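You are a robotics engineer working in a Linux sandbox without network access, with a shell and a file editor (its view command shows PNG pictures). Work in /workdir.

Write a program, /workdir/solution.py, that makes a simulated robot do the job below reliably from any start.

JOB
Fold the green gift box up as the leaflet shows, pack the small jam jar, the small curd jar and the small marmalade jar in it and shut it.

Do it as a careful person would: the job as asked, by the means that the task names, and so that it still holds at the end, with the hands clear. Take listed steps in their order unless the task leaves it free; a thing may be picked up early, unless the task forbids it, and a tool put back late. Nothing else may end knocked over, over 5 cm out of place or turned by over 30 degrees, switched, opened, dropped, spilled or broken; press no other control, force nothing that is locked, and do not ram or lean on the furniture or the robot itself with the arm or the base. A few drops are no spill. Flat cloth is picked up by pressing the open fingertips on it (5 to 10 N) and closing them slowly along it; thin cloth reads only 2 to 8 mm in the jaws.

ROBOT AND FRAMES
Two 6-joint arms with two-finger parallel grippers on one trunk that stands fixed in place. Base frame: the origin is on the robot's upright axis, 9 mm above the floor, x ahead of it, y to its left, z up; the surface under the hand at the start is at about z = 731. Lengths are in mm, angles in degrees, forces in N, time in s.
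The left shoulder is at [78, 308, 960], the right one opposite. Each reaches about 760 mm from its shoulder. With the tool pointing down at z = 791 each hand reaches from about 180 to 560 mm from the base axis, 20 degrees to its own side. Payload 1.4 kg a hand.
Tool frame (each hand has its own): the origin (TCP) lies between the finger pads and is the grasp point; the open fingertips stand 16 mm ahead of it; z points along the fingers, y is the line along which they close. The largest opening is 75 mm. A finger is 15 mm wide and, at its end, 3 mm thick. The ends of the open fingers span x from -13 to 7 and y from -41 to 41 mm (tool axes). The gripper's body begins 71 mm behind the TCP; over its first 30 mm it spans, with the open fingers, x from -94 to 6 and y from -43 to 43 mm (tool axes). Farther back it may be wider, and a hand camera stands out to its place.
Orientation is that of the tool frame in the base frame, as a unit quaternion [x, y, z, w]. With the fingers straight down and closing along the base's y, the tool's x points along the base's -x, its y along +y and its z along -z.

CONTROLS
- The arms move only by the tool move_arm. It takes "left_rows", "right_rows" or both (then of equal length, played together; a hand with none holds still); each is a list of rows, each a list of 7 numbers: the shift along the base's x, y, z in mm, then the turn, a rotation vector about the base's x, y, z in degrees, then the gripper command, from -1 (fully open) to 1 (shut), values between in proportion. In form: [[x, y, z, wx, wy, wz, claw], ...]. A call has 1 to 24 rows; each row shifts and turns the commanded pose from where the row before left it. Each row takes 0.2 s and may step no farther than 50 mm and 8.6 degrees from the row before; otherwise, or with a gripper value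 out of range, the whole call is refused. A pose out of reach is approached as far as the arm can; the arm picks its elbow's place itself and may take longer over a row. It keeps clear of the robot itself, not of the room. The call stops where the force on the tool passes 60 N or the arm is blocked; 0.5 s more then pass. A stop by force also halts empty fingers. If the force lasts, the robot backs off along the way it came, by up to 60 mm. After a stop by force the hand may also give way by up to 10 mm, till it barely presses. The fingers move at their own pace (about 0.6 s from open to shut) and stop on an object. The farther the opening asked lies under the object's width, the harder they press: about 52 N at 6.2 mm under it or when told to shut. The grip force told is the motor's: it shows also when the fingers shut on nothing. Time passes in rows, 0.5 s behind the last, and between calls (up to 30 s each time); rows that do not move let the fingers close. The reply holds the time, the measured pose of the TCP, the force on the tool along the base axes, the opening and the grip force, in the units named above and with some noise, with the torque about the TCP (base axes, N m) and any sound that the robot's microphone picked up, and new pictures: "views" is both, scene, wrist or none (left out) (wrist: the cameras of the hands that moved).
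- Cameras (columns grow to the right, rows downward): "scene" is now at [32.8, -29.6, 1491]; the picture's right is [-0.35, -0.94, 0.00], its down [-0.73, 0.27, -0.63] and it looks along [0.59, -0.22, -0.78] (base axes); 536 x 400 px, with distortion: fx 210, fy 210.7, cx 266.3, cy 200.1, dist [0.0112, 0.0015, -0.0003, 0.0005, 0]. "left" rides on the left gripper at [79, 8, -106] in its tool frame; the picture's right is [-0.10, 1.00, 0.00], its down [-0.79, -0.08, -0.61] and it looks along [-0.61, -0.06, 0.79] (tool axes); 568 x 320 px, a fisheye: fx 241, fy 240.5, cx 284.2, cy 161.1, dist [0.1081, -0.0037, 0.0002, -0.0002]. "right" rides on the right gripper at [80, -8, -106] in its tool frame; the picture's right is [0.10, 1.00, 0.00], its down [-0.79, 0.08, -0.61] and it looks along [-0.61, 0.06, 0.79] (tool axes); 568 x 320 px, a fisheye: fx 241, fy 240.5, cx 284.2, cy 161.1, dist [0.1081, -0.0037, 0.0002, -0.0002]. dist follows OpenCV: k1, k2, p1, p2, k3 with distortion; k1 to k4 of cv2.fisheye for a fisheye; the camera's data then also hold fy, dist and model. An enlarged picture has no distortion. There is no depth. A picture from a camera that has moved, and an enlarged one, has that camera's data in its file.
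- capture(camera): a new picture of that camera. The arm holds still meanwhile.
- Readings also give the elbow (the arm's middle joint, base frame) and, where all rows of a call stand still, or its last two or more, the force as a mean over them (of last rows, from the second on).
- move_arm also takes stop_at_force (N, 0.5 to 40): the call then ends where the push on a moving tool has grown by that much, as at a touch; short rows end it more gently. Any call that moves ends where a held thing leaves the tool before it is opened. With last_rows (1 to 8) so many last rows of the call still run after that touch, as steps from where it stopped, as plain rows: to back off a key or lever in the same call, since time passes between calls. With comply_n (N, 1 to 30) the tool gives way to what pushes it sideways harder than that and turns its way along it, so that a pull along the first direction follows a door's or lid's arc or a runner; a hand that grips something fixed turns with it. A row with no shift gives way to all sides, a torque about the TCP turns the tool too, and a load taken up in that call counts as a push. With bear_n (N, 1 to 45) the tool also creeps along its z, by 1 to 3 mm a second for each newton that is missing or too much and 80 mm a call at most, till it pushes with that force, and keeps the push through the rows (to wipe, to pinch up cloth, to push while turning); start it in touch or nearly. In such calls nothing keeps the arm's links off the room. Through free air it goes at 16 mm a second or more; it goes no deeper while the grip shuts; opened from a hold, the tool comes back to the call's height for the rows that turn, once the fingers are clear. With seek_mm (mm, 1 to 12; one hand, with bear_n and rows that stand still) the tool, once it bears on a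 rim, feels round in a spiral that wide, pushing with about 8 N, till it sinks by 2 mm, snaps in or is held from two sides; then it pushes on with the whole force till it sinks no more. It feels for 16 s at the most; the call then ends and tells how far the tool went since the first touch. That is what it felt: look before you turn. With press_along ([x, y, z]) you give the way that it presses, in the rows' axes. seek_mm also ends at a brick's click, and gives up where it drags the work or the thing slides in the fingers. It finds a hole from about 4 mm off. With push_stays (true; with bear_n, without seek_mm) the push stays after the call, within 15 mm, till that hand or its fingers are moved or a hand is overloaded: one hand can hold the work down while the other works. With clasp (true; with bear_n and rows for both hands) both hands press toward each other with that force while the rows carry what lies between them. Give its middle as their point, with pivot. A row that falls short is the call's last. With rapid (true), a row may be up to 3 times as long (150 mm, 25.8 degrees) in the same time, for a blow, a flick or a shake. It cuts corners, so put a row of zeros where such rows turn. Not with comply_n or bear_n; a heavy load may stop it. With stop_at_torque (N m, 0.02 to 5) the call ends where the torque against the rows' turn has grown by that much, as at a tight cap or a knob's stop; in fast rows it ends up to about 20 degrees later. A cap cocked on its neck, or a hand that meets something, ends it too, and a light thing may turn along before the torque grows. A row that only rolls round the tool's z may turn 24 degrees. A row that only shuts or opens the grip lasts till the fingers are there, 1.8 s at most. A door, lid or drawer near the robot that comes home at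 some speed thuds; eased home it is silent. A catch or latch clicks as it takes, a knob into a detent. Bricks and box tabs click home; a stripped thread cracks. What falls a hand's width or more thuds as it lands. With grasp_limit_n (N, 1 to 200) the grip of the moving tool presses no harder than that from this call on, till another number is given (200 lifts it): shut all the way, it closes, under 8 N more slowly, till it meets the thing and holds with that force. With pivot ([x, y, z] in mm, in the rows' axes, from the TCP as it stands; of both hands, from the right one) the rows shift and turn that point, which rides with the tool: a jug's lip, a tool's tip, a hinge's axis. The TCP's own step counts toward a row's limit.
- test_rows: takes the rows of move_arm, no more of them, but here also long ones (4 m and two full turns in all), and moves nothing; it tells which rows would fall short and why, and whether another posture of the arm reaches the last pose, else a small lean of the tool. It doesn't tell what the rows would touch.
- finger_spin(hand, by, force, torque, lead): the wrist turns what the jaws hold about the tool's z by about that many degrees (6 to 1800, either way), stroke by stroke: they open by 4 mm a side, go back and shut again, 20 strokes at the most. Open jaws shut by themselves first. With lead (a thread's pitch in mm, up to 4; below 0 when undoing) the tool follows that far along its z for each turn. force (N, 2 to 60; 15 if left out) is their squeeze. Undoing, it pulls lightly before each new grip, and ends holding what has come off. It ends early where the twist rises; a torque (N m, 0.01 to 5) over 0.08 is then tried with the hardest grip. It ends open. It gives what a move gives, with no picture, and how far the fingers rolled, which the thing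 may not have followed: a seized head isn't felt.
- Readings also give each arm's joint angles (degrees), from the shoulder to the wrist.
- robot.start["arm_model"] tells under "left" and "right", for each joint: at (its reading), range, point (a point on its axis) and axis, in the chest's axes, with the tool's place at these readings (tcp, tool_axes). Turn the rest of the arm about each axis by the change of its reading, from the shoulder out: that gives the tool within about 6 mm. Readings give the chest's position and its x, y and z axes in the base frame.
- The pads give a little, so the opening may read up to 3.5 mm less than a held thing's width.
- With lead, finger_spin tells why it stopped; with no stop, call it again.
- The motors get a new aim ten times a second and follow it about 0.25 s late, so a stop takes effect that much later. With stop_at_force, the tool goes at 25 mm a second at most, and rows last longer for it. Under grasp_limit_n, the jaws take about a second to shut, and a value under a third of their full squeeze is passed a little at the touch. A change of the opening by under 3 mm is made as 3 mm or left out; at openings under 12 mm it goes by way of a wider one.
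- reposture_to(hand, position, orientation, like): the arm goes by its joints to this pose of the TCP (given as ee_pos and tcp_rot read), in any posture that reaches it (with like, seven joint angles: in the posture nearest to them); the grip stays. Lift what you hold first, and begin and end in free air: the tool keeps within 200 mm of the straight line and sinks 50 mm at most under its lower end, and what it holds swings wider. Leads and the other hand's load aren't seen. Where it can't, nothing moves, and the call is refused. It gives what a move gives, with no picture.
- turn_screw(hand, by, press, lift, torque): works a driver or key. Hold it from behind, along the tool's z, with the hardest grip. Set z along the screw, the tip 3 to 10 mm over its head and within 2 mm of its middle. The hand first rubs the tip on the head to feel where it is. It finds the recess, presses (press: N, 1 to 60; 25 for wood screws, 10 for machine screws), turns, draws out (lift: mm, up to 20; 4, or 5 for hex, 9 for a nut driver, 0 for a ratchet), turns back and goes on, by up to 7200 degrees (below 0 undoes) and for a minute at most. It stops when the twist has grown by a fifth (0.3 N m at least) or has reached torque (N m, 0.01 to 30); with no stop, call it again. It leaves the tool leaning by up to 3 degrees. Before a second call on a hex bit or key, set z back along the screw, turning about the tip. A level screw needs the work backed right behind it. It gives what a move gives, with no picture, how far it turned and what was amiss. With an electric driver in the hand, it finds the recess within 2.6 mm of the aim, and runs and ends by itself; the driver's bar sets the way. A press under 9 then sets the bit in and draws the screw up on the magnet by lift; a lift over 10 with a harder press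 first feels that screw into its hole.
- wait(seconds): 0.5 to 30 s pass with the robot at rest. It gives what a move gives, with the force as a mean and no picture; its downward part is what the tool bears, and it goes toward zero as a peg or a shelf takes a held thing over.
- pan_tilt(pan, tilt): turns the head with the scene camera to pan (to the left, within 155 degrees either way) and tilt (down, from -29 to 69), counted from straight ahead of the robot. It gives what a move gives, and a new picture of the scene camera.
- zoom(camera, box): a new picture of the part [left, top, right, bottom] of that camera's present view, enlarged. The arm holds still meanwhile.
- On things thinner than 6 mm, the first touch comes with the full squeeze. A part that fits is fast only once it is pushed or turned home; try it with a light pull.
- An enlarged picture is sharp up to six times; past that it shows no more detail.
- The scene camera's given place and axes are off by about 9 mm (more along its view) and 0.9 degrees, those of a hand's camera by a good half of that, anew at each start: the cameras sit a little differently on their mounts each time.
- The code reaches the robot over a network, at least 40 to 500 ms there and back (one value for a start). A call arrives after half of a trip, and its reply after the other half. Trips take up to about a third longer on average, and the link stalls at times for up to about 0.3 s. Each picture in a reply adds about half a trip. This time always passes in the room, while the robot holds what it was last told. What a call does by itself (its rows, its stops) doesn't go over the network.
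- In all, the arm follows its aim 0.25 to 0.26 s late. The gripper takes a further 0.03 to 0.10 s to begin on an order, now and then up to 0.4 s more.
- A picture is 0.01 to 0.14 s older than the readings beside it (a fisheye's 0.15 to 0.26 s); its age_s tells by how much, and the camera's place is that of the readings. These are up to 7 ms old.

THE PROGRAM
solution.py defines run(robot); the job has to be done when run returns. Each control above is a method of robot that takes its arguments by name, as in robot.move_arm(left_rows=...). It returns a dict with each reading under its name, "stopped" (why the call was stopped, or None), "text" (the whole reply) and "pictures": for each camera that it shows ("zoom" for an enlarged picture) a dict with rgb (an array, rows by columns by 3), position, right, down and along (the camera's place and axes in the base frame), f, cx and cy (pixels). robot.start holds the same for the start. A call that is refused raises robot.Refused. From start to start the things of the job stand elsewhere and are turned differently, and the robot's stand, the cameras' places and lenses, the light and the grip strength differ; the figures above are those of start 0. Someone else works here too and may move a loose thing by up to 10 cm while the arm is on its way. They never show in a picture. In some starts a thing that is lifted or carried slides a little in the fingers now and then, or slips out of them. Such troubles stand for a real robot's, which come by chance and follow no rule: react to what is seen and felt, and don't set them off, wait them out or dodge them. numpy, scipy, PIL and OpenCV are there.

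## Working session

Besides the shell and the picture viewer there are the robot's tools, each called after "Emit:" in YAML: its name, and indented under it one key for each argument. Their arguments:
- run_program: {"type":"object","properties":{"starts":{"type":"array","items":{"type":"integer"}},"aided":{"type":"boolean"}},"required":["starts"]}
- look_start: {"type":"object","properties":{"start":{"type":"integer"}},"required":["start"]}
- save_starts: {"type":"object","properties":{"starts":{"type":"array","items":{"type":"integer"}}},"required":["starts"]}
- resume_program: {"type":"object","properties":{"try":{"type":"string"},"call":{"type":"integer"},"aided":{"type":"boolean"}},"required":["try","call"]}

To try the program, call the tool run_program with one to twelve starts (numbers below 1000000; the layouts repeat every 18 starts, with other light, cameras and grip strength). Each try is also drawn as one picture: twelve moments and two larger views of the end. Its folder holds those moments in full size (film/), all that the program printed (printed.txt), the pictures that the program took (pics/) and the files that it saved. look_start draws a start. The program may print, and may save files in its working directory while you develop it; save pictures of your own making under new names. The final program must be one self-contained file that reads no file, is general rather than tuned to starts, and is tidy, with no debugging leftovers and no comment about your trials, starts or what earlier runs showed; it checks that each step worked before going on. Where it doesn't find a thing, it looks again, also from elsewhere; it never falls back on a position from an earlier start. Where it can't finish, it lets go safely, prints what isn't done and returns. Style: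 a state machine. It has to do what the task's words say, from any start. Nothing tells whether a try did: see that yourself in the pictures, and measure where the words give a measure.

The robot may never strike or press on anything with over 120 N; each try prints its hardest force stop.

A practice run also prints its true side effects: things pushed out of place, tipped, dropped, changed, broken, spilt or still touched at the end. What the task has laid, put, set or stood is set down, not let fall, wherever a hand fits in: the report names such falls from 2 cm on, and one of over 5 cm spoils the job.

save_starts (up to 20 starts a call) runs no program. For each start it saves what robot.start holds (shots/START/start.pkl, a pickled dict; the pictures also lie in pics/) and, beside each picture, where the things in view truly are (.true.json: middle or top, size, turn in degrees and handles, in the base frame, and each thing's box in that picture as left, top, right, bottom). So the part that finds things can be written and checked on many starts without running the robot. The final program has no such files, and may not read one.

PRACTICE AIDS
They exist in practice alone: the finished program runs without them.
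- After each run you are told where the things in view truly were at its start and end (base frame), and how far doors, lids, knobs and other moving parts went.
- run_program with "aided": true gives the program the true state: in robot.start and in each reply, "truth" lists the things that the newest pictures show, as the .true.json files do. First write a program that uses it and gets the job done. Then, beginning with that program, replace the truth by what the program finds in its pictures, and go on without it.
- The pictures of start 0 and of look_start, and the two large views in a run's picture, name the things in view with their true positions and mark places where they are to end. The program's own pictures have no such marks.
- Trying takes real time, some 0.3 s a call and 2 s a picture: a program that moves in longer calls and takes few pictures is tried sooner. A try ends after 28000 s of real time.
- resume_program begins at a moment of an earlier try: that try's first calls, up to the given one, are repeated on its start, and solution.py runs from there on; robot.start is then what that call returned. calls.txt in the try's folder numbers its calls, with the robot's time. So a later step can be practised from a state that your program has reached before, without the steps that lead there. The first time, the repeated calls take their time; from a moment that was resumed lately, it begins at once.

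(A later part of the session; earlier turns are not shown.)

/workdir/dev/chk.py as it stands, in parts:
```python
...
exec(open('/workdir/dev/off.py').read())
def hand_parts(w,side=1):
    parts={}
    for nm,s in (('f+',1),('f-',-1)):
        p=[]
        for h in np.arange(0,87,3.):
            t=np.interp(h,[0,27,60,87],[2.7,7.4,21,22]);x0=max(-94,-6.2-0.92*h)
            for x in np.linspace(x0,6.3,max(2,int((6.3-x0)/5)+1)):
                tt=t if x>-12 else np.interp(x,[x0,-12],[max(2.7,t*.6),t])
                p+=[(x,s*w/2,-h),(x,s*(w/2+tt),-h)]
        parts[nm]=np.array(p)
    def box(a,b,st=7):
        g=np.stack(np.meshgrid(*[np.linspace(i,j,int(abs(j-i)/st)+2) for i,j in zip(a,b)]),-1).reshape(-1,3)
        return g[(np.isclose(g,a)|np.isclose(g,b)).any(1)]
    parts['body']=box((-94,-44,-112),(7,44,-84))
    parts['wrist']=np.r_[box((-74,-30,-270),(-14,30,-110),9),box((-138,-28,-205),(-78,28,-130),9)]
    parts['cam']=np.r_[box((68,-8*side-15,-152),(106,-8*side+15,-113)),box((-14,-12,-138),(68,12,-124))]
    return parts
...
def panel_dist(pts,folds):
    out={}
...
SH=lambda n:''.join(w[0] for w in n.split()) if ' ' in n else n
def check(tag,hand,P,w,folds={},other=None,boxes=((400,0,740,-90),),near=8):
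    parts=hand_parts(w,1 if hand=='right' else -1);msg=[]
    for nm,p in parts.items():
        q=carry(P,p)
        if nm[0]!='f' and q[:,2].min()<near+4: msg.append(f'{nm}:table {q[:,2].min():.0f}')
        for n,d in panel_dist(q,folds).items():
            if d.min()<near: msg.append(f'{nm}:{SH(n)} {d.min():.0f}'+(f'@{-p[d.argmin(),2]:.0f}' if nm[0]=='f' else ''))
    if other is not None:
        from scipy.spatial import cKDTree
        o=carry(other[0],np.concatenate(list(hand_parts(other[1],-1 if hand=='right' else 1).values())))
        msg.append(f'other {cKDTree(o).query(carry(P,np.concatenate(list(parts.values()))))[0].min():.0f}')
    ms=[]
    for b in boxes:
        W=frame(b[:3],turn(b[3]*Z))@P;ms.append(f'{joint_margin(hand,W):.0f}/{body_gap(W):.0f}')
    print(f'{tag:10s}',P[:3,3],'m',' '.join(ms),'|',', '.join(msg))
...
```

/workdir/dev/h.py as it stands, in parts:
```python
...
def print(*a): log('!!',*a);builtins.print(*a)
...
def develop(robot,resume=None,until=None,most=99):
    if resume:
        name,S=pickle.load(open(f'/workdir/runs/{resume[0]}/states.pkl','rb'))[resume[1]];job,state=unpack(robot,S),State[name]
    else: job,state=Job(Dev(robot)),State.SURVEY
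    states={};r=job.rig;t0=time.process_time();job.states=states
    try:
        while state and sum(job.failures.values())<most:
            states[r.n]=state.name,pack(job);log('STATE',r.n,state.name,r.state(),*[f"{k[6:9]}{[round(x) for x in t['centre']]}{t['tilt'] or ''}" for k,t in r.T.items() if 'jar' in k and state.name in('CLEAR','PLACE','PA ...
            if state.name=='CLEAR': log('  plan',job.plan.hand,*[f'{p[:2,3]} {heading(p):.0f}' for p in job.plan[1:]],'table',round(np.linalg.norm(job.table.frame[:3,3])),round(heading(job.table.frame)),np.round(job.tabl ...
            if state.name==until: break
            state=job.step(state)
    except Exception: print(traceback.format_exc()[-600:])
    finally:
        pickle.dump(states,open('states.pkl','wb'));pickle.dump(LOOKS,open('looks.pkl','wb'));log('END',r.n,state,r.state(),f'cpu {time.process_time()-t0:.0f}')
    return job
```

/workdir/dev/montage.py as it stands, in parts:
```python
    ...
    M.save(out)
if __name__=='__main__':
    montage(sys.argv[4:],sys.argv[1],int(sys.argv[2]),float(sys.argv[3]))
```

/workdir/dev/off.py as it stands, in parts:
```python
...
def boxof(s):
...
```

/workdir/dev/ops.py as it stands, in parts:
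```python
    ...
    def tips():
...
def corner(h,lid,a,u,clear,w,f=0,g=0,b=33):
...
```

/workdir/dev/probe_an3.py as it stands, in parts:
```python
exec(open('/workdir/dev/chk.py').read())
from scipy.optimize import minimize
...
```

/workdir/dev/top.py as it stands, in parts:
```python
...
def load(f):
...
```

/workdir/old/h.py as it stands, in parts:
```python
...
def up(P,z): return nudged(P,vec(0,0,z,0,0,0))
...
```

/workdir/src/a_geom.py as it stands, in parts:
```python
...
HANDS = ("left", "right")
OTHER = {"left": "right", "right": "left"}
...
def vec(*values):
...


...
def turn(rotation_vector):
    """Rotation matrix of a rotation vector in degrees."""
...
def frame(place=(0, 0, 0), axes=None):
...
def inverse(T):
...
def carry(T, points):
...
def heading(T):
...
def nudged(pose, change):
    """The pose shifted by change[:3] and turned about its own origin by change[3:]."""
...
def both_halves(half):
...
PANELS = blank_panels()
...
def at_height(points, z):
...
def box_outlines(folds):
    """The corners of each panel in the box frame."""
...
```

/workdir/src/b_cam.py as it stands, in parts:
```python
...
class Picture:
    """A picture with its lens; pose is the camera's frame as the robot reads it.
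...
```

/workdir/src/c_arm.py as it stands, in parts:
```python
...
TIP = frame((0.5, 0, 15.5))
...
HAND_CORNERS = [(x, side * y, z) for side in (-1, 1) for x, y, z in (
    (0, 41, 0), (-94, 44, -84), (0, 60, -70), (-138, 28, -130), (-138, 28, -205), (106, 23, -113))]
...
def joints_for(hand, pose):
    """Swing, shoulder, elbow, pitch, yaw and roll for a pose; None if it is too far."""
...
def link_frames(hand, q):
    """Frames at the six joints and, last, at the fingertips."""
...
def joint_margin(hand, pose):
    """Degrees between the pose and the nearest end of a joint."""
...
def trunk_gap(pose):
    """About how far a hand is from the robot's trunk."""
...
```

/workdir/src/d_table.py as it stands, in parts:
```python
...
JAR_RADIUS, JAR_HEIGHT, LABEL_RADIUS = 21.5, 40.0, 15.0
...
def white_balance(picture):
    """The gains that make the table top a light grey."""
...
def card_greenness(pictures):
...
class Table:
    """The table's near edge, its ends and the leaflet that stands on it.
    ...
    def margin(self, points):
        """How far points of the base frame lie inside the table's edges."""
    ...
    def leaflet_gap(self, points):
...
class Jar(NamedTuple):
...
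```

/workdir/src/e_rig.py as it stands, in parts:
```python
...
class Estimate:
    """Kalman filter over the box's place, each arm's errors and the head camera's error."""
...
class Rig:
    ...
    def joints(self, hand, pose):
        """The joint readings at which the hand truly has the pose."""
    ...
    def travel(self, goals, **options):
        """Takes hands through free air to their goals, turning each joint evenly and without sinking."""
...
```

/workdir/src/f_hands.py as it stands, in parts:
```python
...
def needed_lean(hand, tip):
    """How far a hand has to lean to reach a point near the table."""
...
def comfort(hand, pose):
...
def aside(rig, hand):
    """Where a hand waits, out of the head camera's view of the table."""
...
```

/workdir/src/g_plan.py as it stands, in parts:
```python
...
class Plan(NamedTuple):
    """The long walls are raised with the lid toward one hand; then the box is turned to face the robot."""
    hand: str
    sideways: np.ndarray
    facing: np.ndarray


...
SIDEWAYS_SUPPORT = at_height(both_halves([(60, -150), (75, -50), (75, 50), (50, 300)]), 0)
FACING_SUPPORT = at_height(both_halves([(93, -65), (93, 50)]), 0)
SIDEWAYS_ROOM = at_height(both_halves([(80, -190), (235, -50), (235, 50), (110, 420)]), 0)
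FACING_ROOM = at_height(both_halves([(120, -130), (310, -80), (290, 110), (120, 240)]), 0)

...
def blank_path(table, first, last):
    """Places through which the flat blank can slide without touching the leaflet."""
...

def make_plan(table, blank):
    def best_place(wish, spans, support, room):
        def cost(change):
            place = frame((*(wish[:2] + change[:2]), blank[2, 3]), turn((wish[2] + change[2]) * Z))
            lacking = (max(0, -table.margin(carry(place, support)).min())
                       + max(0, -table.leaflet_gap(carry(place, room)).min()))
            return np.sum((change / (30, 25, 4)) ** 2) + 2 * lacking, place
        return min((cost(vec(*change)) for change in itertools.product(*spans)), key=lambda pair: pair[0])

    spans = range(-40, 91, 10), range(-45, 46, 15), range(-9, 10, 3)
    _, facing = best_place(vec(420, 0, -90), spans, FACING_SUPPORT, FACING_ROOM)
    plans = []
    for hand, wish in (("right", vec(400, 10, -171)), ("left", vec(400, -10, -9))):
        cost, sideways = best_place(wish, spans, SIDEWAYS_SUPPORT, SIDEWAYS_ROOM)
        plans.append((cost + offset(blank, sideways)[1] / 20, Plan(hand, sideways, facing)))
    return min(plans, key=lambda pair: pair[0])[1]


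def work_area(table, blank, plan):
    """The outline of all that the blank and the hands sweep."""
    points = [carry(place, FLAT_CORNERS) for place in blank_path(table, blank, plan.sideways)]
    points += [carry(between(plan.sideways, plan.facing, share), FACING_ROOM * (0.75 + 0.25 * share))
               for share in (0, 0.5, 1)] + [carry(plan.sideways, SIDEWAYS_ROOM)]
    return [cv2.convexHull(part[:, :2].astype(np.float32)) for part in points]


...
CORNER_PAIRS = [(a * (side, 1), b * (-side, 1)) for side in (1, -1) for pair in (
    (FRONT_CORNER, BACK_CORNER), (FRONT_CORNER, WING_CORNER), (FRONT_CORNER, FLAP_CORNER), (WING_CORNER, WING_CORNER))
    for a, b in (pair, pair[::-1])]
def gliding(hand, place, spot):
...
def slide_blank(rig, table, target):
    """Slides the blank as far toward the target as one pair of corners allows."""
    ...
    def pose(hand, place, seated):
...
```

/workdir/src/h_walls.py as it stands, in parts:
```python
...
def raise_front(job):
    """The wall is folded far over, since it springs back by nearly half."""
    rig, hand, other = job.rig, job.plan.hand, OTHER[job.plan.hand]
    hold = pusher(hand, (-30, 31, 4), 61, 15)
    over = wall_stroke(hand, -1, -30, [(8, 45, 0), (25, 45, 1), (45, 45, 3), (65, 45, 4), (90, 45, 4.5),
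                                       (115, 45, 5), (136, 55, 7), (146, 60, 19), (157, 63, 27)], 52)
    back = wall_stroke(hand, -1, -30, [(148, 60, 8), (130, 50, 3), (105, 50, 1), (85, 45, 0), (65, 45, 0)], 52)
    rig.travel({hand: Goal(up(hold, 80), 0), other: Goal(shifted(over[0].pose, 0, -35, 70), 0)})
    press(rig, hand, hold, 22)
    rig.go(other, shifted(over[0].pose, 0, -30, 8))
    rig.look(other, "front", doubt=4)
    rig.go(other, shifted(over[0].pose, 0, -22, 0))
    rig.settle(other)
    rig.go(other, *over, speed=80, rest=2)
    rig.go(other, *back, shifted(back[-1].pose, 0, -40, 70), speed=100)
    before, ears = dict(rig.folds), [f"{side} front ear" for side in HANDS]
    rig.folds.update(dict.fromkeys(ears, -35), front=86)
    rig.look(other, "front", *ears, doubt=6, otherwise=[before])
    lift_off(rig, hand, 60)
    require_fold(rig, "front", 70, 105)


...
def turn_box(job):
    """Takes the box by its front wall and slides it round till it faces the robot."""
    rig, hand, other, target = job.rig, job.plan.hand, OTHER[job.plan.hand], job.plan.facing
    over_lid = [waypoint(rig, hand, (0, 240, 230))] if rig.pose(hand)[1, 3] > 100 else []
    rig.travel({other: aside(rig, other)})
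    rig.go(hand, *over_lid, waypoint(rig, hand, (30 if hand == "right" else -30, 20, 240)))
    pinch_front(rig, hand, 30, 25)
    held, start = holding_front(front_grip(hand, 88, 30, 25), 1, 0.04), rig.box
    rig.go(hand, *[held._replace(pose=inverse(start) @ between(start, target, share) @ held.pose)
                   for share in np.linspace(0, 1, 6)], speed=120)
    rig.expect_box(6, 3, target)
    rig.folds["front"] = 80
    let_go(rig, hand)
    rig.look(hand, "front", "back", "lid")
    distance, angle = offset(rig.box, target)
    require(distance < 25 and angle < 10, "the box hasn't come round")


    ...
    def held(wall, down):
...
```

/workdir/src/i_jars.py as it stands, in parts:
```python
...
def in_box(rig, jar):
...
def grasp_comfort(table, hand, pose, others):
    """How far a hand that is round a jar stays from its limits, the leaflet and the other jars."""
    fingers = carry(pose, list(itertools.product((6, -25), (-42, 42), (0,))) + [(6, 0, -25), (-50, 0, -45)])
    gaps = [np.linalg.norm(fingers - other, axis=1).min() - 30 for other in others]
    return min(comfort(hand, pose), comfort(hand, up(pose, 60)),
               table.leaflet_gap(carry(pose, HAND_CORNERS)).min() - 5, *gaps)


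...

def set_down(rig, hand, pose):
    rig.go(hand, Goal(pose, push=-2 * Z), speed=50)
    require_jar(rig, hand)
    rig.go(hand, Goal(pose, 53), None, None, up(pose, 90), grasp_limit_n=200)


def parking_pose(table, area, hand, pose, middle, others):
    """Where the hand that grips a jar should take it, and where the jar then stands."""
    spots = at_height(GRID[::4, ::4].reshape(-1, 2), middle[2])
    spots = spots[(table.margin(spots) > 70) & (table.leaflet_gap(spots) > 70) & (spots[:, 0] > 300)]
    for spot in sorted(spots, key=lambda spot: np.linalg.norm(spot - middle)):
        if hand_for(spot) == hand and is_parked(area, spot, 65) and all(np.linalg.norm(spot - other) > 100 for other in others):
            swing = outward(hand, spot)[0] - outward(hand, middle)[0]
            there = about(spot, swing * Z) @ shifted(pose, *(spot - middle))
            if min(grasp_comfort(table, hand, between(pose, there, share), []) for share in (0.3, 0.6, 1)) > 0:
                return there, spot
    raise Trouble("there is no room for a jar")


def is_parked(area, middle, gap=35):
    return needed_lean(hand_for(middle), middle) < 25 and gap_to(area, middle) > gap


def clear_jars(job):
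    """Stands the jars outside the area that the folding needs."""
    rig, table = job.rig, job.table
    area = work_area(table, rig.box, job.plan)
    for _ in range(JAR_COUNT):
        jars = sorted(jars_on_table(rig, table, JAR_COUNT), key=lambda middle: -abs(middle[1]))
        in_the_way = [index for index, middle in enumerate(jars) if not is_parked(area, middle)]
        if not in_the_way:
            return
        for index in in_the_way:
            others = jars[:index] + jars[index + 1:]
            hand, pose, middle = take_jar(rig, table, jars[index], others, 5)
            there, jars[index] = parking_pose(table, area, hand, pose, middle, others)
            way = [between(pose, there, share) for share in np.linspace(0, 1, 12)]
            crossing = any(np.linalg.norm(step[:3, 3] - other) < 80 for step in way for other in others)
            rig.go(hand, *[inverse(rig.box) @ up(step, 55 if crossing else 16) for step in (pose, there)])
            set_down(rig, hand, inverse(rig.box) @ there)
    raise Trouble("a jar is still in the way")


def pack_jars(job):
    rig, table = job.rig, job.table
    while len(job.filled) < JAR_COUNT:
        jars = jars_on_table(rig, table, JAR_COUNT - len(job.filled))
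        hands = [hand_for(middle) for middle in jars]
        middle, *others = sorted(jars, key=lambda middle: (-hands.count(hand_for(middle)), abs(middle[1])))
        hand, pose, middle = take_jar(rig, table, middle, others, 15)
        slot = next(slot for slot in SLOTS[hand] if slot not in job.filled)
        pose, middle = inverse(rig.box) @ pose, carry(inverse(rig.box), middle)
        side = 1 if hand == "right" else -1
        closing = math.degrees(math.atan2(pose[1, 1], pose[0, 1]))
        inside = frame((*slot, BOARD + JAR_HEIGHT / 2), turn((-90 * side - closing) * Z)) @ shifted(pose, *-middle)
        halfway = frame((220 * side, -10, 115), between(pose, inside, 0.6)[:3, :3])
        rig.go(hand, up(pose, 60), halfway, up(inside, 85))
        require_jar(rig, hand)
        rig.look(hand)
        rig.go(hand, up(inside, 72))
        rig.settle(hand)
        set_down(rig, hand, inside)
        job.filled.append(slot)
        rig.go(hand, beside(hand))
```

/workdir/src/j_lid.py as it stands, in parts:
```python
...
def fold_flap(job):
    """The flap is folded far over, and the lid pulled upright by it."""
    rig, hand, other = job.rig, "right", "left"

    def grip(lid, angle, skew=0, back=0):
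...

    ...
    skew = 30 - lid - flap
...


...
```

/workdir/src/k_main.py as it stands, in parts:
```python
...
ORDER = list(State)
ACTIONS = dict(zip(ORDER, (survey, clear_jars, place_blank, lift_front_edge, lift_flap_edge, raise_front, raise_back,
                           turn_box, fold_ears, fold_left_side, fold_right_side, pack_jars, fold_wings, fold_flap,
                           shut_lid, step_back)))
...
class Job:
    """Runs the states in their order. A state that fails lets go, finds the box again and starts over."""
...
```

```bash
cd /workdir && cat dev/off.py && cat > dev/lay.py <<'E'
exec(open('/workdir/dev/off.py').read())
L={}
for s in range(18):
    jars={};Ts=[]
    for k in (s,s+18):
        for c in ('scene','left','right'):
            for t in json.load(open(f'/workdir/shots/{k}/pics/000_{c}.true.json'))['things']:
                if 'jar' in t['name']: jars[t['name']]=t['centre'][:2]
        S=pickle.load(open(f'/workdir/shots/{k}/start.pkl','rb'));B=boxof(k)
        G={c:white_balance(Picture(d)) for c,d in S['pictures'].items()};card=card_greenness([Picture(d,G[c]) for c,d in S['pictures'].items()])
        p=Picture(S['pictures']['scene'],G['scene'],card);Ts.append(Table(p,p.pose,B))
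    T=Ts[0];B=boxof(s)
    L[s]=(B,T.__dict__,list(jars.values()))
    print(s,B[:2,3].round(),round(heading(B)),[(round(np.linalg.norm(T.frame[:3,3])),round(heading(T.frame)),[int(e) for e in T.ends],T.leaflet and [int(e) for e in T.leaflet]) for T in Ts],[[int(v) for v in j] for j in jars.values()])
pickle.dump(L,open('/workdir/dev/layouts.pkl','wb'))
E
python3 dev/lay.py
```

```text
import pickle,json,glob,sys
for f in sorted(glob.glob('/workdir/src/[a-k]_*.py')): exec(open(f).read())
np.set_printoptions(precision=1,suppress=True,linewidth=200)
def truth(s):
    th={}
    for c in ('left','right','scene'):
        for t in json.load(open(f'/workdir/shots/{s}/pics/000_{c}.true.json'))['things']: th[t['name']]=t
    return th
def boxof(s):
    b=truth(s)['green gift box'];return frame((*b['centre'][:2],b['foot_top_z'][0]),turn(b['yaw']*Z))
0 [ 461. -156.] -66 [(295, -7, [-750, 550], [446, -298, 106]), (280, -6, [-680, 550], [435, -290, 98])] [[639, 136], [380, 135], [583, -428]]
1 [438. -99.] -97 [(305, -7, [-725, 510], [431, -380, 0]), (310, -7, [-735, 520], [452, -302, 7])] [[556, 197], [630, 51], [368, -463]]
2 [ 446. -197.] -129 [(300, -14, [-665, 590], [287, -127, 163]), (275, -13, [-700, 555], [479, -171, 233])] [[556, 102], [480, 118], [563, -426]]
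3 [482.  21.] -122 [(310, -8, [-640, 890], [426, -104, 258]), (320, -7, [-750, 875], [435, -82, 237])] [[439, 211], [486, 298], [463, -326]]
4 [460. -85.] -88 [(275, -4, [-750, 840], [465, -53, 127]), (285, -3, [-775, 830], [475, -239, 114])] [[441, 240], [686, 21], [667, -355]]
5 [425. 128.] 39 [(220, 1, [-550, 700], [543, 127, 246]), (220, 2, [-565, 690], [505, 82, 227])] [[357, 434], [539, 411], [448, -106]]
6 [ 460. -132.] -88 [(265, -10, [-705, 825], [474, -250, 153]), (295, -10, [-705, 555], [249, -271, 182])] [[658, 65], [429, 149], [346, -348]]
7 [508.  75.] 138 [(355, 15, [-635, 595], [463, -285, 118]), (350, 12, [-680, 625], [483, -263, 144])] [[387, 382], [610, 376], [662, -124]]
8 [406. -49.] -120 [(275, -14, [-590, 650], [449, -79, 317]), (270, -13, [-625, 630], [464, -96, 292])] [[627, 232], [550, 155], [455, -306]]
9 [ 476. -100.] -149 [(300, -10, [-635, 775], [475, -219, 158]), (280, -11, [-700, 635], [472, -1, 180])] [[593, 214], [416, 123], [462, -362]]
10 [378.  13.] -66 [(245, -3, [-710, 695], [499, -22, 158]), (245, -3, [-650, 675], [489, 0, 168])] [[547, 221], [448, 307], [609, -188]]
11 [405. 220.] 92 [(190, 12, [-540, 760], [317, 237, 434]), (195, 12, [-570, 715], [459, 41, 368])] [[177, 507], [273, 519], [306, 60]]
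12 [408. 139.] -102 [(295, 0, [-775, 795], [505, -75, 335]), (300, -2, [-750, 755], [343, 26, 302])] [[386, 398], [572, 314], [629, -123]]
13 [363.  27.] -177 [(120, -32, [-425, 835], [497, 272, 460]), (120, -32, [-430, 825], [499, 44, 446])] [[570, 295], [475, 206], [351, -322]]
14 [444. 165.] -86 [(315, 13, [-520, 715], [473, -63, 333]), (305, 12, [-515, 710], [463, -64, 338])] [[482, 490], [364, 499], [537, -152]]
15 [447.  20.] -137 [(235, 5, [-570, 775], [435, -213, 195]), (230, 5, [-840, 740], [424, -169, 216])] [[277, 358], [466, 349], [543, -266]]
16 [303. -53.] -105 [(195, 0, [-800, 730], [447, -205, 175]), (95, -25, [-420, 990], [673, 145, 460])] [[340, 307], [557, 137], [489, -309]]
17 [503. -33.] 95 [(200, -12, [-545, 700], [463, -98, 305]), (220, -12, [-530, 705], [495, 125, 306])] [[506, 272], [635, 263], [413, -288]]
```

```bash
cd /workdir && cat > dev/dry.py <<'E'
# kinematic dry run: python3 dev/dry.py "0,1,2" [until] [v]
exec(open('/workdir/dev/off.py').read())
import re
src=open('/workdir/dev/chk.py').read();exec(src[src.index('def hand_parts'):src.index('def check')])
from scipy.spatial import cKDTree
TAB={0:(288,-6.5,-70,440,-295,102),1:(307,-7,-107,442,-380,7),2:(287,-13.5,-55,470,-171,233),3:(315,-7.5,50,430,-125,275),4:(280,-4,-75,470,-291,116),5:(220,1.5,68,510,-140,250),6:(280,-10,-75,465,-250,153),7:(352,13.5,-25,470,-275,130),8:(272,-13.5,25,455,-88,305),9:(290,-10.5,-30,473,-219,180),10:(245,-3,15,494,-200,190),11:(192,12,90,459,20,420),12:(297,-1,130,505,-75,335),13:(120,-32,200,498,44,450),14:(310,12.5,97,468,-63,335),15:(232,5,120,430,-190,210),16:(195,0,0,447,-215,185),17:(210,-12,82,478,-98,305)}
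LAY=pickle.load(open('/workdir/dev/layouts.pkl','rb'))
def obj(C,d): o=C.__new__(C);o.__dict__.update(d);return o
def table_of(s):
    d,a,c,f,r,l=TAB[s];return obj(Table,dict(frame=frame(axes=turn(a*Z))@frame(d*X),ends=(c-620,c+620),leaflet=(f,r,l)))
_P={}
def parts(h,w):
    k=(h,round(w/5)*5)
    if k not in _P: _P[k]=np.concatenate(list(hand_parts(k[1],1 if h=='right' else -1).values()))[::3]
    return _P[k]
def who():
    f=sys._getframe(2)
    while f.f_code.co_name in('go','move','travel','settle','call','work'): f=f.f_back
    return f'{f.f_code.co_name}:{f.f_lineno}'
class Dry(Rig):
    def __init__(s,k):
        s.estimate=Estimate();B,_,jars=LAY[k];s.estimate.values[:4]=*B[:3,3],heading(B)
        s.jars=[vec(*j,B[2,3]+20) for j in jars];s.folds=dict.fromkeys(PANELS,0.);s.clicks=0;s.table=table_of(k)
        s.trim={h:np.zeros(6) for h in HANDS};s.lead={h:np.zeros(6) for h in HANDS};s.goal=dict.fromkeys(HANDS)
        s.aim={h:s.box@aside(s,h) for h in HANDS};s.opening=dict.fromkeys(HANDS,75.);s.wanted={h:joints_for(h,s.aim[h]) for h in HANDS}
        s.at=dict(s.aim);s.op=dict(s.opening);s.held={};s.notes=[];s.rows=0;s.calls=0;s.looks=0;s.tracks=[]
    def reading(s,h): return s.at[h]
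    def width(s,h): return 42.4 if h in s.held else max(s.op[h],3)
    def aim_for(s,h,g): return link_frames(h,s.joints(h,g.pose))[-1]
    def look(s,*a,**k): s.looks+=1
    def picture(s,*a,**k): return None
    def hand_camera(s,h): return None
    def call(s,control,**a):
        w=who();worst={};s.calls+=1
        def note(k,v,lim):
            if v<lim: worst[k]=min(worst.get(k,99),v)
        hs=[h for h in HANDS if h+'_rows' in a]
        for rows in zip(*[a[h+'_rows'] for h in hs]):
            s.rows+=1
            for h,r in zip(hs,rows):
                assert np.linalg.norm(r[:3])<=50 and np.linalg.norm(r[3:6])<=8.6,(w,r)
                s.at[h]=nudged(s.at[h]@inverse(TIP),np.array(r[:6]))@TIP;s.op[h]=(1-r[6])*37.5
                near=[i for i,j in enumerate(s.jars) if np.linalg.norm(j-s.at[h][:3,3])<12]
                if s.op[h]<42 and near and h not in s.held: s.held[h]=near[0]
                if s.op[h]>44: s.held.pop(h,None)
                if h in s.held: s.jars[s.held[h]]=carry(s.at[h],(-3,0,0))
            W={h:carry(s.at[h],parts(h,s.width(h))) for h in HANDS}
            note('hands',cKDTree(W['left']).query(W['right'],distance_upper_bound=99)[0].min(),22)
            for h in hs:
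                H=h[0].upper();P=parts(h,s.width(h));hi=P[:,2]<-28
                note(H+'jm',joint_margin(h,s.at[h]),6);note(H+'trunk',trunk_gap(s.at[h]),22)
                note(H+'table',W[h][hi,2].min()-s.box[2,3],7)
                low=W[h][:,2]<s.box[2,3]+290
                if low.any(): note(H+'leaflet',s.table.leaflet_gap(W[h][low]).min(),5)
                if max(map(abs,s.folds.values()))>10:
                    for n,d in panel_dist(carry(inverse(s.box),W[h]),s.folds).items(): note(H+SH(n),d.min(),5)
                for i,j in enumerate(s.jars):
                    if np.linalg.norm((j-s.at[h][:3,3])[:2])>14: note(H+'jar',np.hypot(np.maximum(0,np.linalg.norm((W[h]-j)[:,:2],axis=1)-21.5),np.maximum(0,abs((W[h]-j)[:,2])-20)).min(),10)
        if worst: s.notes.append((w,worst))
def jars_on_table(rig,table,count):
    rig.travel({hand: aside(rig, hand) for hand in HANDS});return [j.copy() for j in rig.jars if not in_box(rig,Jar(j,0,True,1))]
def find_jars(*a): return [Jar(j.copy(),0,True,1) for j in RIG.jars]
def require_fold(*a): pass
def find_box_again(rig,*a): rig.travel({hand: aside(rig, hand) for hand in HANDS})
def draw(img,rig,job,first):
    px=lambda p:np.round(np.array([700-np.asarray(p)[...,1],950-np.asarray(p)[...,0]]).T*0.3).astype(np.int32)
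    T=job.table
    if first:
        cv2.polylines(img,[px(carry(T.frame,[(0,T.ends[0],0),(0,T.ends[1],0),(620,T.ends[1],0),(620,T.ends[0],0)]))],True,(0,0,0))
        f,r,l=T.leaflet;cv2.polylines(img,[px(carry(T.frame,[(f,r,0),(f,l,0)]))],True,(0,0,0),2)
        for part in work_area(T,rig.box,job.plan): cv2.polylines(img,[px(part[:,0])],True,(220,200,160))
    for o in box_outlines(rig.folds): cv2.polylines(img,[px(carry(rig.box,o))],True,(0,160,0) if first else (200,0,0))
    for j in rig.jars: cv2.circle(img,tuple(px(j).tolist()),6,(0,140,255) if first else (0,0,200),-1 if first else 1)
if __name__=='__main__':
  ks=eval('['+sys.argv[1]+']') if sys.argv[1]!='all' else range(18);until=sys.argv[2] if len(sys.argv)>2 else 'END';verbose=len(sys.argv)>3;tiles=[]
  for k in ks:
    RIG=r=Dry(k);job=Job(r);job.table=r.table;job.plan=make_plan(job.table,r.box)
    print('==',k,job.plan.hand,*[f'{p[:2,3]} {heading(p):.0f}' for p in job.plan[1:]],end=' ')
    img=np.full((270,420,3),255,np.uint8);draw(img,r,job,True);cv2.putText(img,str(k),(5,20),0,.6,(0,0,0));out=[];drawn=False
    for st in ORDER[1:]:
        if st.name==until: break
        r.notes=[];c=r.calls
        try: ACTIONS[st](job)
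        except Trouble as e:
            import traceback;out.append(f'  {st.name} FAILED {e} '+' '.join(f'{f.name}:{f.lineno}' for f in traceback.extract_tb(e.__traceback__)[1:4]));break
        finally:
            for w,n in r.notes:
                n={a:b for a,b in n.items() if verbose or a[1:] in('ands','jm','trunk','table','leaflet','jar')}
                if n: out.append(f'  {st.name} {w} '+' '.join(f'{a}={b:.0f}' for a,b in n.items()))
        if st.name=='PLACE': print('slides',(r.calls-c)/5,end=' ');draw(img,r,job,False);drawn=True
    if not drawn: draw(img,r,job,False)
    print('calls',r.calls,'rows',r.rows,'looks',r.looks);[print(o) for o in out];tiles.append(img)
  tiles+=[tiles[0]*0]*(-len(tiles)%3);cv2.imwrite('/workdir/view/dry.png',np.vstack([np.hstack(tiles[i:i+3]) for i in range(0,len(tiles),3)]))
E
time python3 dev/dry.py all FRONT_EDGE
```

```text
== 0 left [400. -10.] -9 [420.   0.] -90 Traceback (most recent call last):
  File "/workdir/dev/dry.py", line 83, in <module>
    try: ACTIONS[st](job)
         ~~~~~~~~~~~^^^^^
  File "<string>", line 107, in clear_jars
  File "/workdir/dev/dry.py", line 61, in jars_on_table
    rig.travel({hand: aside(rig, hand) for hand in HANDS});return [j.copy() for j in rig.jars if not in_box(rig,Jar(j,0,True,1))]
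    ~~~~~~~~~~^^^^^^^^^^^^^^^^^^^^^^^^^^^^^^^^^^^^^^^^^^^^
  File "<string>", line 198, in travel
  File "<string>", line 179, in move
TypeError: 'NoneType' object is not subscriptable

real	0m0.866s
user	0m0.842s
sys	0m0.187s
```

View /workdir/view/dry.png

```text
The path /workdir/view/dry.png does not exist. Please provide a valid path.
```

```bash
cd /workdir && sed -i "s/        if worst: s.notes.append((w,worst))/        if worst: s.notes.append((w,worst))\n        return dict(stopped=None,text='')/" dev/dry.py && sed -i "s#exec(open(f).read())#exec(compile(open(f).read(),f,'exec'))#" dev/off.py && time python3 dev/dry.py all FRONT_EDGE
```

```text
== 0 left [400. -10.] -9 [420.   0.] -90 calls 12 rows 63 looks 0
  CLEAR FAILED there is no room for a jar clear_jars:114 parking_pose:95
== 1 right [420.  10.] -171 [420.   0.] -90 slides 1.2 calls 22 rows 149 looks 4
== 2 right [420.  10.] -171 [420.   0.] -90 calls 19 rows 100 looks 0
  CLEAR FAILED there is no room for a jar clear_jars:114 parking_pose:95
== 3 right [420.  10.] -171 [420.   0.] -90 slides 1.0 calls 28 rows 167 looks 4
== 4 left [400. -10.] -9 [420.   0.] -90 calls 12 rows 60 looks 0
  CLEAR FAILED there is no room for a jar clear_jars:114 parking_pose:95
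== 5 left [400. -10.] -9 [420.   0.] -90 slides 2.0 calls 33 rows 186 looks 8
  CLEAR set_down:82 Ljm=-6
  CLEAR jars_on_table:62 Ljm=3
== 6 left [400. -10.] -9 [420.   0.] -90 calls 5 rows 26 looks 0
  CLEAR FAILED there is no room for a jar clear_jars:114 parking_pose:95
== 7 right [440.  25.] -171 [450.   0.] -90 calls 12 rows 64 looks 0
  CLEAR FAILED there is no room for a jar clear_jars:114 parking_pose:95
== 8 right [400.  10.] -171 [420.   0.] -90 slides 1.0 calls 28 rows 167 looks 4
== 9 right [410.  10.] -171 [420.   0.] -90 slides 1.0 calls 28 rows 165 looks 4
== 10 left [400. -10.] -9 [420.   0.] -90 calls 14 rows 68 looks 0
  CLEAR FAILED the left hand can't reach its place clear_jars:118 set_down:82 go:185
== 11 right [400.  10.] -171 [420.   0.] -90 calls 24 rows 161 looks 12
  PLACE FAILED the hands can't get at the blank place_blank:132 slide_blank:101 require:27
== 12 right [400.  10.] -171 [420.   0.] -90 calls 12 rows 64 looks 0
  CLEAR FAILED there is no room for a jar clear_jars:114 parking_pose:95
== 13 right [400.  10.] -171 [410.   0.] -90 slides 1.0 calls 21 rows 117 looks 4
== 14 right [400.  10.] -171 [420.   0.] -90 calls 5 rows 28 looks 0
  CLEAR FAILED there is no room for a jar clear_jars:114 parking_pose:95
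== 15 right [400.  10.] -171 [410.   0.] -90 calls 5 rows 26 looks 0
  CLEAR FAILED there is no room for a jar clear_jars:114 parking_pose:95
== 16 right [400.  10.] -171 [400.   0.] -90 slides 1.2 calls 29 rows 165 looks 4
== 17 right [400.  10.] -171 [420.   0.] -90 slides 2.2 calls 34 rows 203 looks 8
real	0m6.662s
user	0m6.633s
sys	0m0.151s
```

View /workdir/view/dry.png

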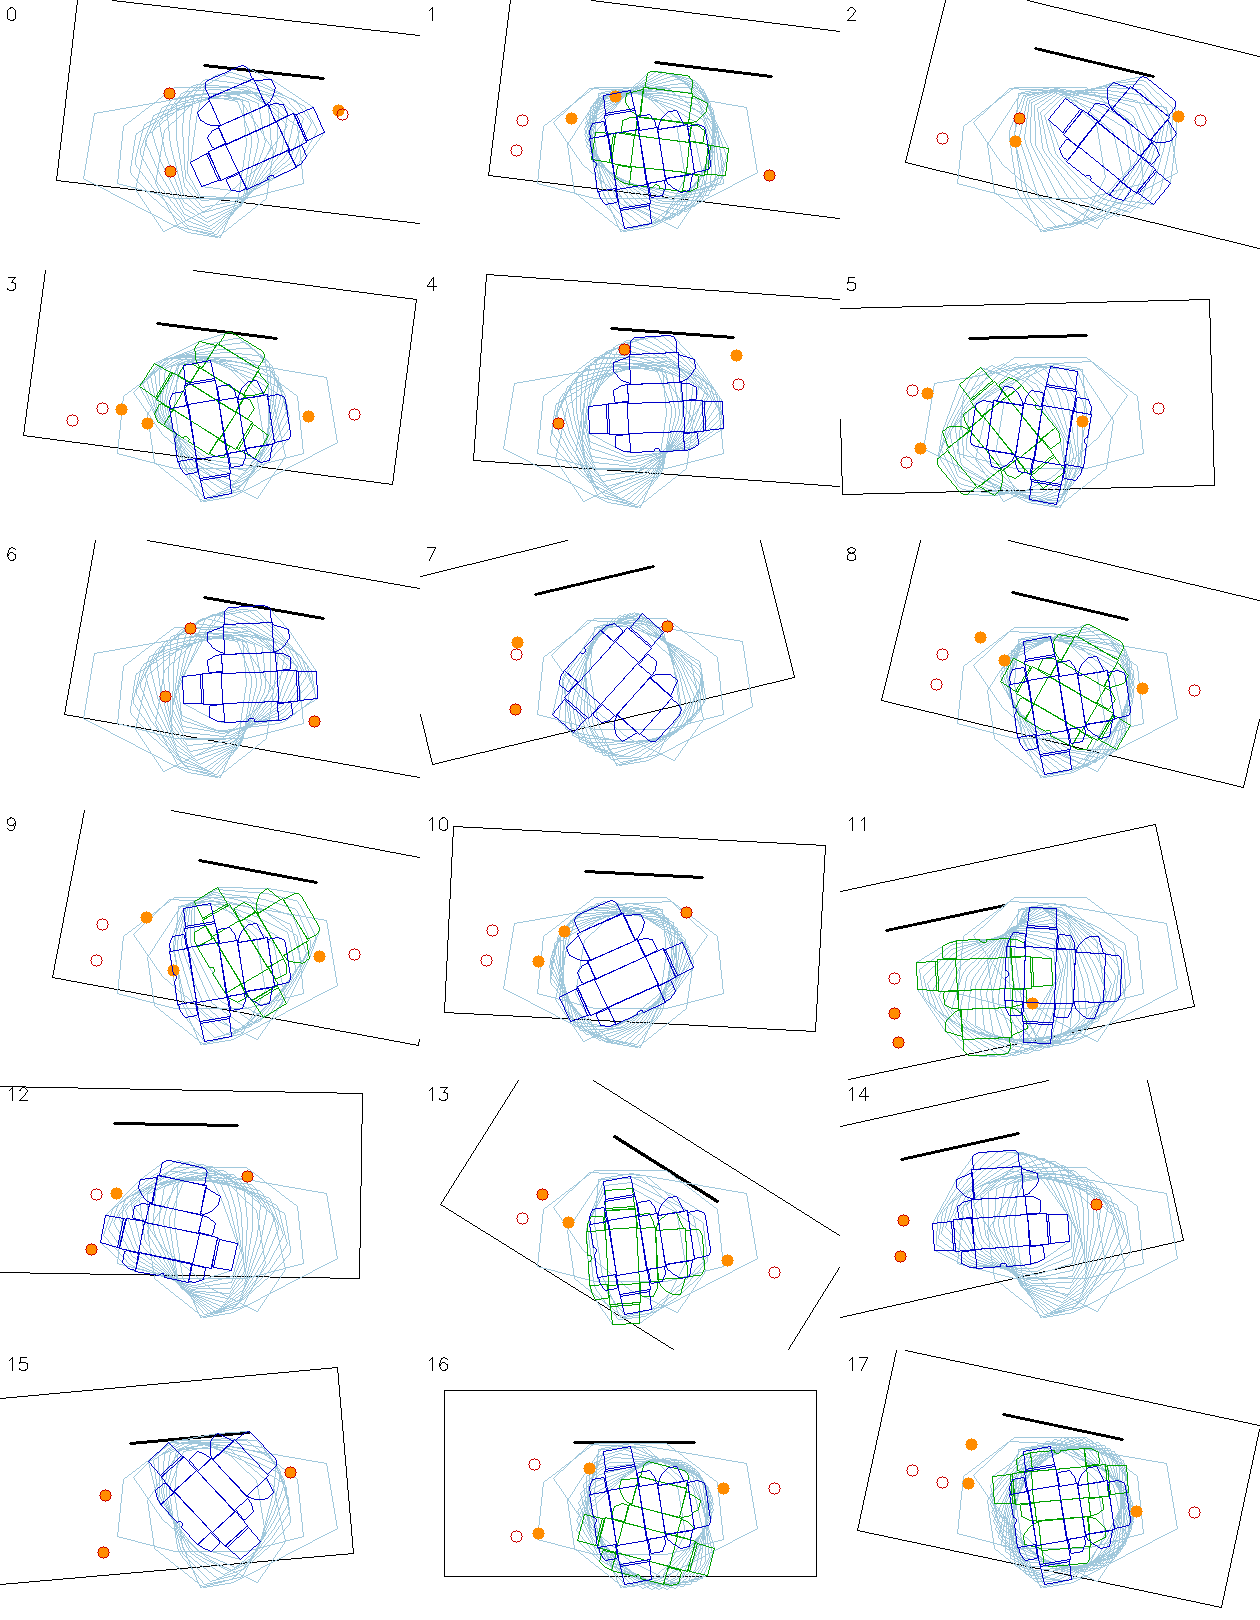

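```bash
cd /workdir && python3 - <<'E'
import re
p='src/g_plan.py';s=open(p).read()
s=s.replace('''    """The long walls are raised with the lid toward one hand; then the box is turned to face the robot."""
    hand: str
''','''    """The long walls are raised with the lid toward the right; then the box is turned to face the robot."""
''')
a=s.index('def make_plan');b=s.index('def work_area')
s=s[:a]+'''def make_plan(table, blank):
    def best_place(wish, support, room):
        def place(change):
            return frame((*(wish[:2] + change[:2]), blank[2, 3]), turn((wish[2] + change[2]) * Z))

        def cost(change):
            lacking = (max(0, -table.margin(carry(place(change), support)).min())
                       + max(0, -table.leaflet_gap(carry(place(change), room)).min()))
            return np.sum((change / (30, 25, 4)) ** 2) + 2 * lacking

        changes = itertools.product(range(-40, 91, 10), range(-45, 46, 15), range(-9, 10, 3))
        return place(min(map(np.array, changes), key=cost))

    return Plan(best_place(vec(400, 10, -171), SIDEWAYS_SUPPORT, SIDEWAYS_ROOM),
                best_place(vec(420, 0, -90), FACING_SUPPORT, FACING_ROOM))


'''+s[b:]
open(p,'w').write(s)
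p='src/h_walls.py';s=open(p).read()
s=s.replace('job.rig, job.plan.hand, OTHER[job.plan.hand], job.plan.facing','job.rig, "right", "left", job.plan.facing')
s=s.replace('job.rig, job.plan.hand, OTHER[job.plan.hand]','job.rig, "right", "left"').replace('job.plan.hand','"right"')
open(p,'w').write(s)
p='src/i_jars.py';s=open(p).read()
s=s.replace('''def set_down(rig, hand, pose):''','''def set_down(rig, hand, pose, clear):''').replace('None, None, up(pose, 90), grasp','None, None, up(pose, clear), grasp')
s=s.replace('set_down(rig, hand, inverse(rig.box) @ there)','set_down(rig, hand, inverse(rig.box) @ there, 60)').replace('set_down(rig, hand, inside)','set_down(rig, hand, inside, 90)')
s=s.replace('middle) < 25 and gap_to','middle) < 35 and gap_to').replace('table.margin(spots) > 70','table.margin(spots) > 60').replace('is_parked(area, spot, 65)','is_parked(area, spot, 60)')
open(p,'w').write(s)
E
sed -i 's/job.plan.hand,//; s/job.plan\[1:\]/job.plan/' dev/dry.py dev/h.py; time python3 dev/dry.py all FRONT_EDGE
```

```text
== 0 [400.  10.] -171 [420.   0.] -90 slides 2.2 calls 27 rows 172 looks 8
== 1 [420.  10.] -171 [420.   0.] -90 slides 1.2 calls 22 rows 148 looks 4
== 2 [420.  10.] -171 [420.   0.] -90 slides 1.0 calls 28 rows 172 looks 4
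  CLEAR set_down:82 Rjm=2
== 3 [420.  10.] -171 [420.   0.] -90 slides 1.0 calls 28 rows 164 looks 4
== 4 [400.  10.] -171 [420.   0.] -90 slides 1.2 calls 29 rows 176 looks 4
  CLEAR take_jar:68 Ltable=-1
  CLEAR take_jar:70 Ltable=-1
  CLEAR set_down:80 Ltable=-1
  CLEAR set_down:82 Ltable=-1
== 5 [400.  10.] -171 [420.   0.] -90 slides 3.2 calls 25 rows 176 looks 12
== 6 [400.  10.] -171 [420.   0.] -90 slides 1.2 calls 29 rows 179 looks 4
== 7 [440.  25.] -171 [450.   0.] -90 calls 14 rows 95 looks 4
  PLACE FAILED the hands can't get at the blank place_blank:130 slide_blank:99 require:27
== 8 [400.  10.] -171 [420.   0.] -90 slides 1.0 calls 28 rows 158 looks 4
== 9 [410.  10.] -171 [420.   0.] -90 slides 1.0 calls 28 rows 160 looks 4
== 10 [400.  10.] -171 [420.   0.] -90 slides 2.0 calls 33 rows 201 looks 8
  CLEAR set_down:82 Ljm=5
== 11 [400.  10.] -171 [420.   0.] -90 calls 24 rows 160 looks 12
  PLACE FAILED the hands can't get at the blank place_blank:130 slide_blank:99 require:27
== 12 [400.  10.] -171 [420.   0.] -90 slides 2.0 calls 26 rows 162 looks 8
== 13 [400.  10.] -171 [410.   0.] -90 slides 1.0 calls 21 rows 114 looks 4
== 14 [400.  10.] -171 [420.   0.] -90 calls 5 rows 28 looks 0
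  CLEAR FAILED there is no room for a jar clear_jars:114 parking_pose:95
== 15 [400.  10.] -171 [410.   0.] -90 calls 5 rows 26 looks 0
  CLEAR FAILED there is no room for a jar clear_jars:114 parking_pose:95
== 16 [400.  10.] -171 [400.   0.] -90 slides 1.2 calls 29 rows 160 looks 4
== 17 [400.  10.] -171 [420.   0.] -90 slides 2.2 calls 34 rows 187 looks 8
real	0m7.871s
user	0m7.846s
sys	0m0.155s
```

```bash
cd /workdir && python3 - <<'E'
p='src/g_plan.py';s=open(p).read()
s=s.replace('''SIDEWAYS_ROOM = at_height(both_halves([(80, -190), (235, -50), (235, 50), (110, 420)]), 0)
''','''SIDEWAYS_LANE = at_height([(30, -190), (30, 410), (-80, 410), (-110, -190)], 0)
SIDEWAYS_ROOM = at_height(both_halves([(80, -190), (235, -50), (235, 50), (110, 420)]), 0)
''').replace('[carry(plan.sideways, SIDEWAYS_ROOM)]','[carry(plan.sideways, SIDEWAYS_LANE)]')
open(p,'w').write(s)
p='src/i_jars.py';s=open(p).read()
s=s.replace('''    return min(comfort(hand, pose), comfort(hand, up(pose, 60)),
               table.leaflet_gap(carry(pose, HAND_CORNERS)).min() - 5, *gaps)''','''    corners = carry(pose, HAND_CORNERS)
    return min(comfort(hand, pose), comfort(hand, up(pose, 60)), table.leaflet_gap(corners).min() - 5,
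               corners[:, 2].min() - pose[2, 3] + JAR_HEIGHT / 2, *gaps)''').replace("(0.3, 0.6, 1)) > 0","(0.3, 0.6, 1)) > 5")
open(p,'w').write(s)
E
cat > dev/t1.py <<'E'
__name__='x';exec(open('/workdir/dev/dry.py').read())
for k in (7,11):
    RIG=r=Dry(k);job=Job(r);job.table=table=r.table;job.plan=make_plan(job.table,r.box)
    try:
        while 1: print(k,r.box[:2,3],round(heading(r.box)));slide_blank(r,table,job.plan.sideways)
    except Trouble: pass
    path=blank_path(table,r.box,job.plan.sideways)
    for pair in CORNER_PAIRS:
        o=[]
        for place in path[:2]:
            poses = [gliding(hand, place, corner[0]) for hand, corner in zip(HANDS, pair)];tips = np.array([pose[:3, 3] for pose in poses])
            o.append(np.round([table.margin(tips).min() - 20, (tips[0, 1] - tips[1, 1] - 215) / 4,*[v for hand, pose in zip(HANDS, poses) for v in (joint_margin(hand, pose) - 5, 45 - needed_lean(hand, pose[:3, 3]), pose[0, 3] - 245)]]).astype(int))
        if o[0][1]>-15: print([c[0] for c in pair],*o)
E
python3 dev/t1.py; python3 dev/dry.py 2,4,10,14,15 FRONT_EDGE
```

```text
7 [508.  75.] 138
7 [477.8  52.8] 161
[array([154., -69.]), array([-154.,   69.])] [ 13   4  50  45 110  39   5 355] [ -9  -2  51  45  92  39   4 359]
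[array([154., -69.]), array([-130.,  123.])] [ 13  15  50  45 110  38  19 315] [ -9  10  51  45  92  38  16 322]
[array([154., -69.]), array([-95., 221.])] [ 13  35  50  45 110  32  40 249] [ -9  31  51  45  92  33  37 265]
[array([-154.,  -69.]), array([ 95., 221.])] [-95  -6  37  -5 401  52  45  70] [-89   2  38  -2 391  52  45  81]
11 [405. 220.] 92
11 [403.8 170.6] 115
11 [400.9  47.1] 172
11 [400.6  34.7] 178
[array([154., -69.]), array([-130.,  123.])] [ 55  -3  35  69   5  37  25 280] [ 42 -10  29  73  -2  38  22 292]
[array([154., -69.]), array([-95., 221.])] [ 55  21  35  69   5  32  42 241] [ 42  15  29  73  -2  33  37 263]
[array([-154.,  -69.]), array([130., 123.])] [ 31  -9  38  18 312  41  59  21] [ 37  -2  38  20 305  49  52  33]
[array([-154.,  -69.]), array([ 95., 221.])] [ 40  16  38  18 312  43  45  51] [ 57  22  38  20 305  47  45  73]
== 2 [420.  10.] -171 [420.   0.] -90 slides 1.0 calls 28 rows 173 looks 4
== 4 [400.  10.] -171 [420.   0.] -90 slides 1.2 calls 29 rows 174 looks 4
== 10 [400.  10.] -171 [420.   0.] -90 slides 2.0 calls 33 rows 197 looks 8
== 14 [400.  10.] -171 [420.   0.] -90 calls 5 rows 28 looks 0
  CLEAR FAILED there is no room for a jar clear_jars:115 parking_pose:96
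== 15 [400.  10.] -171 [410.   0.] -90 slides 1.0 calls 14 rows 91 looks 4
```

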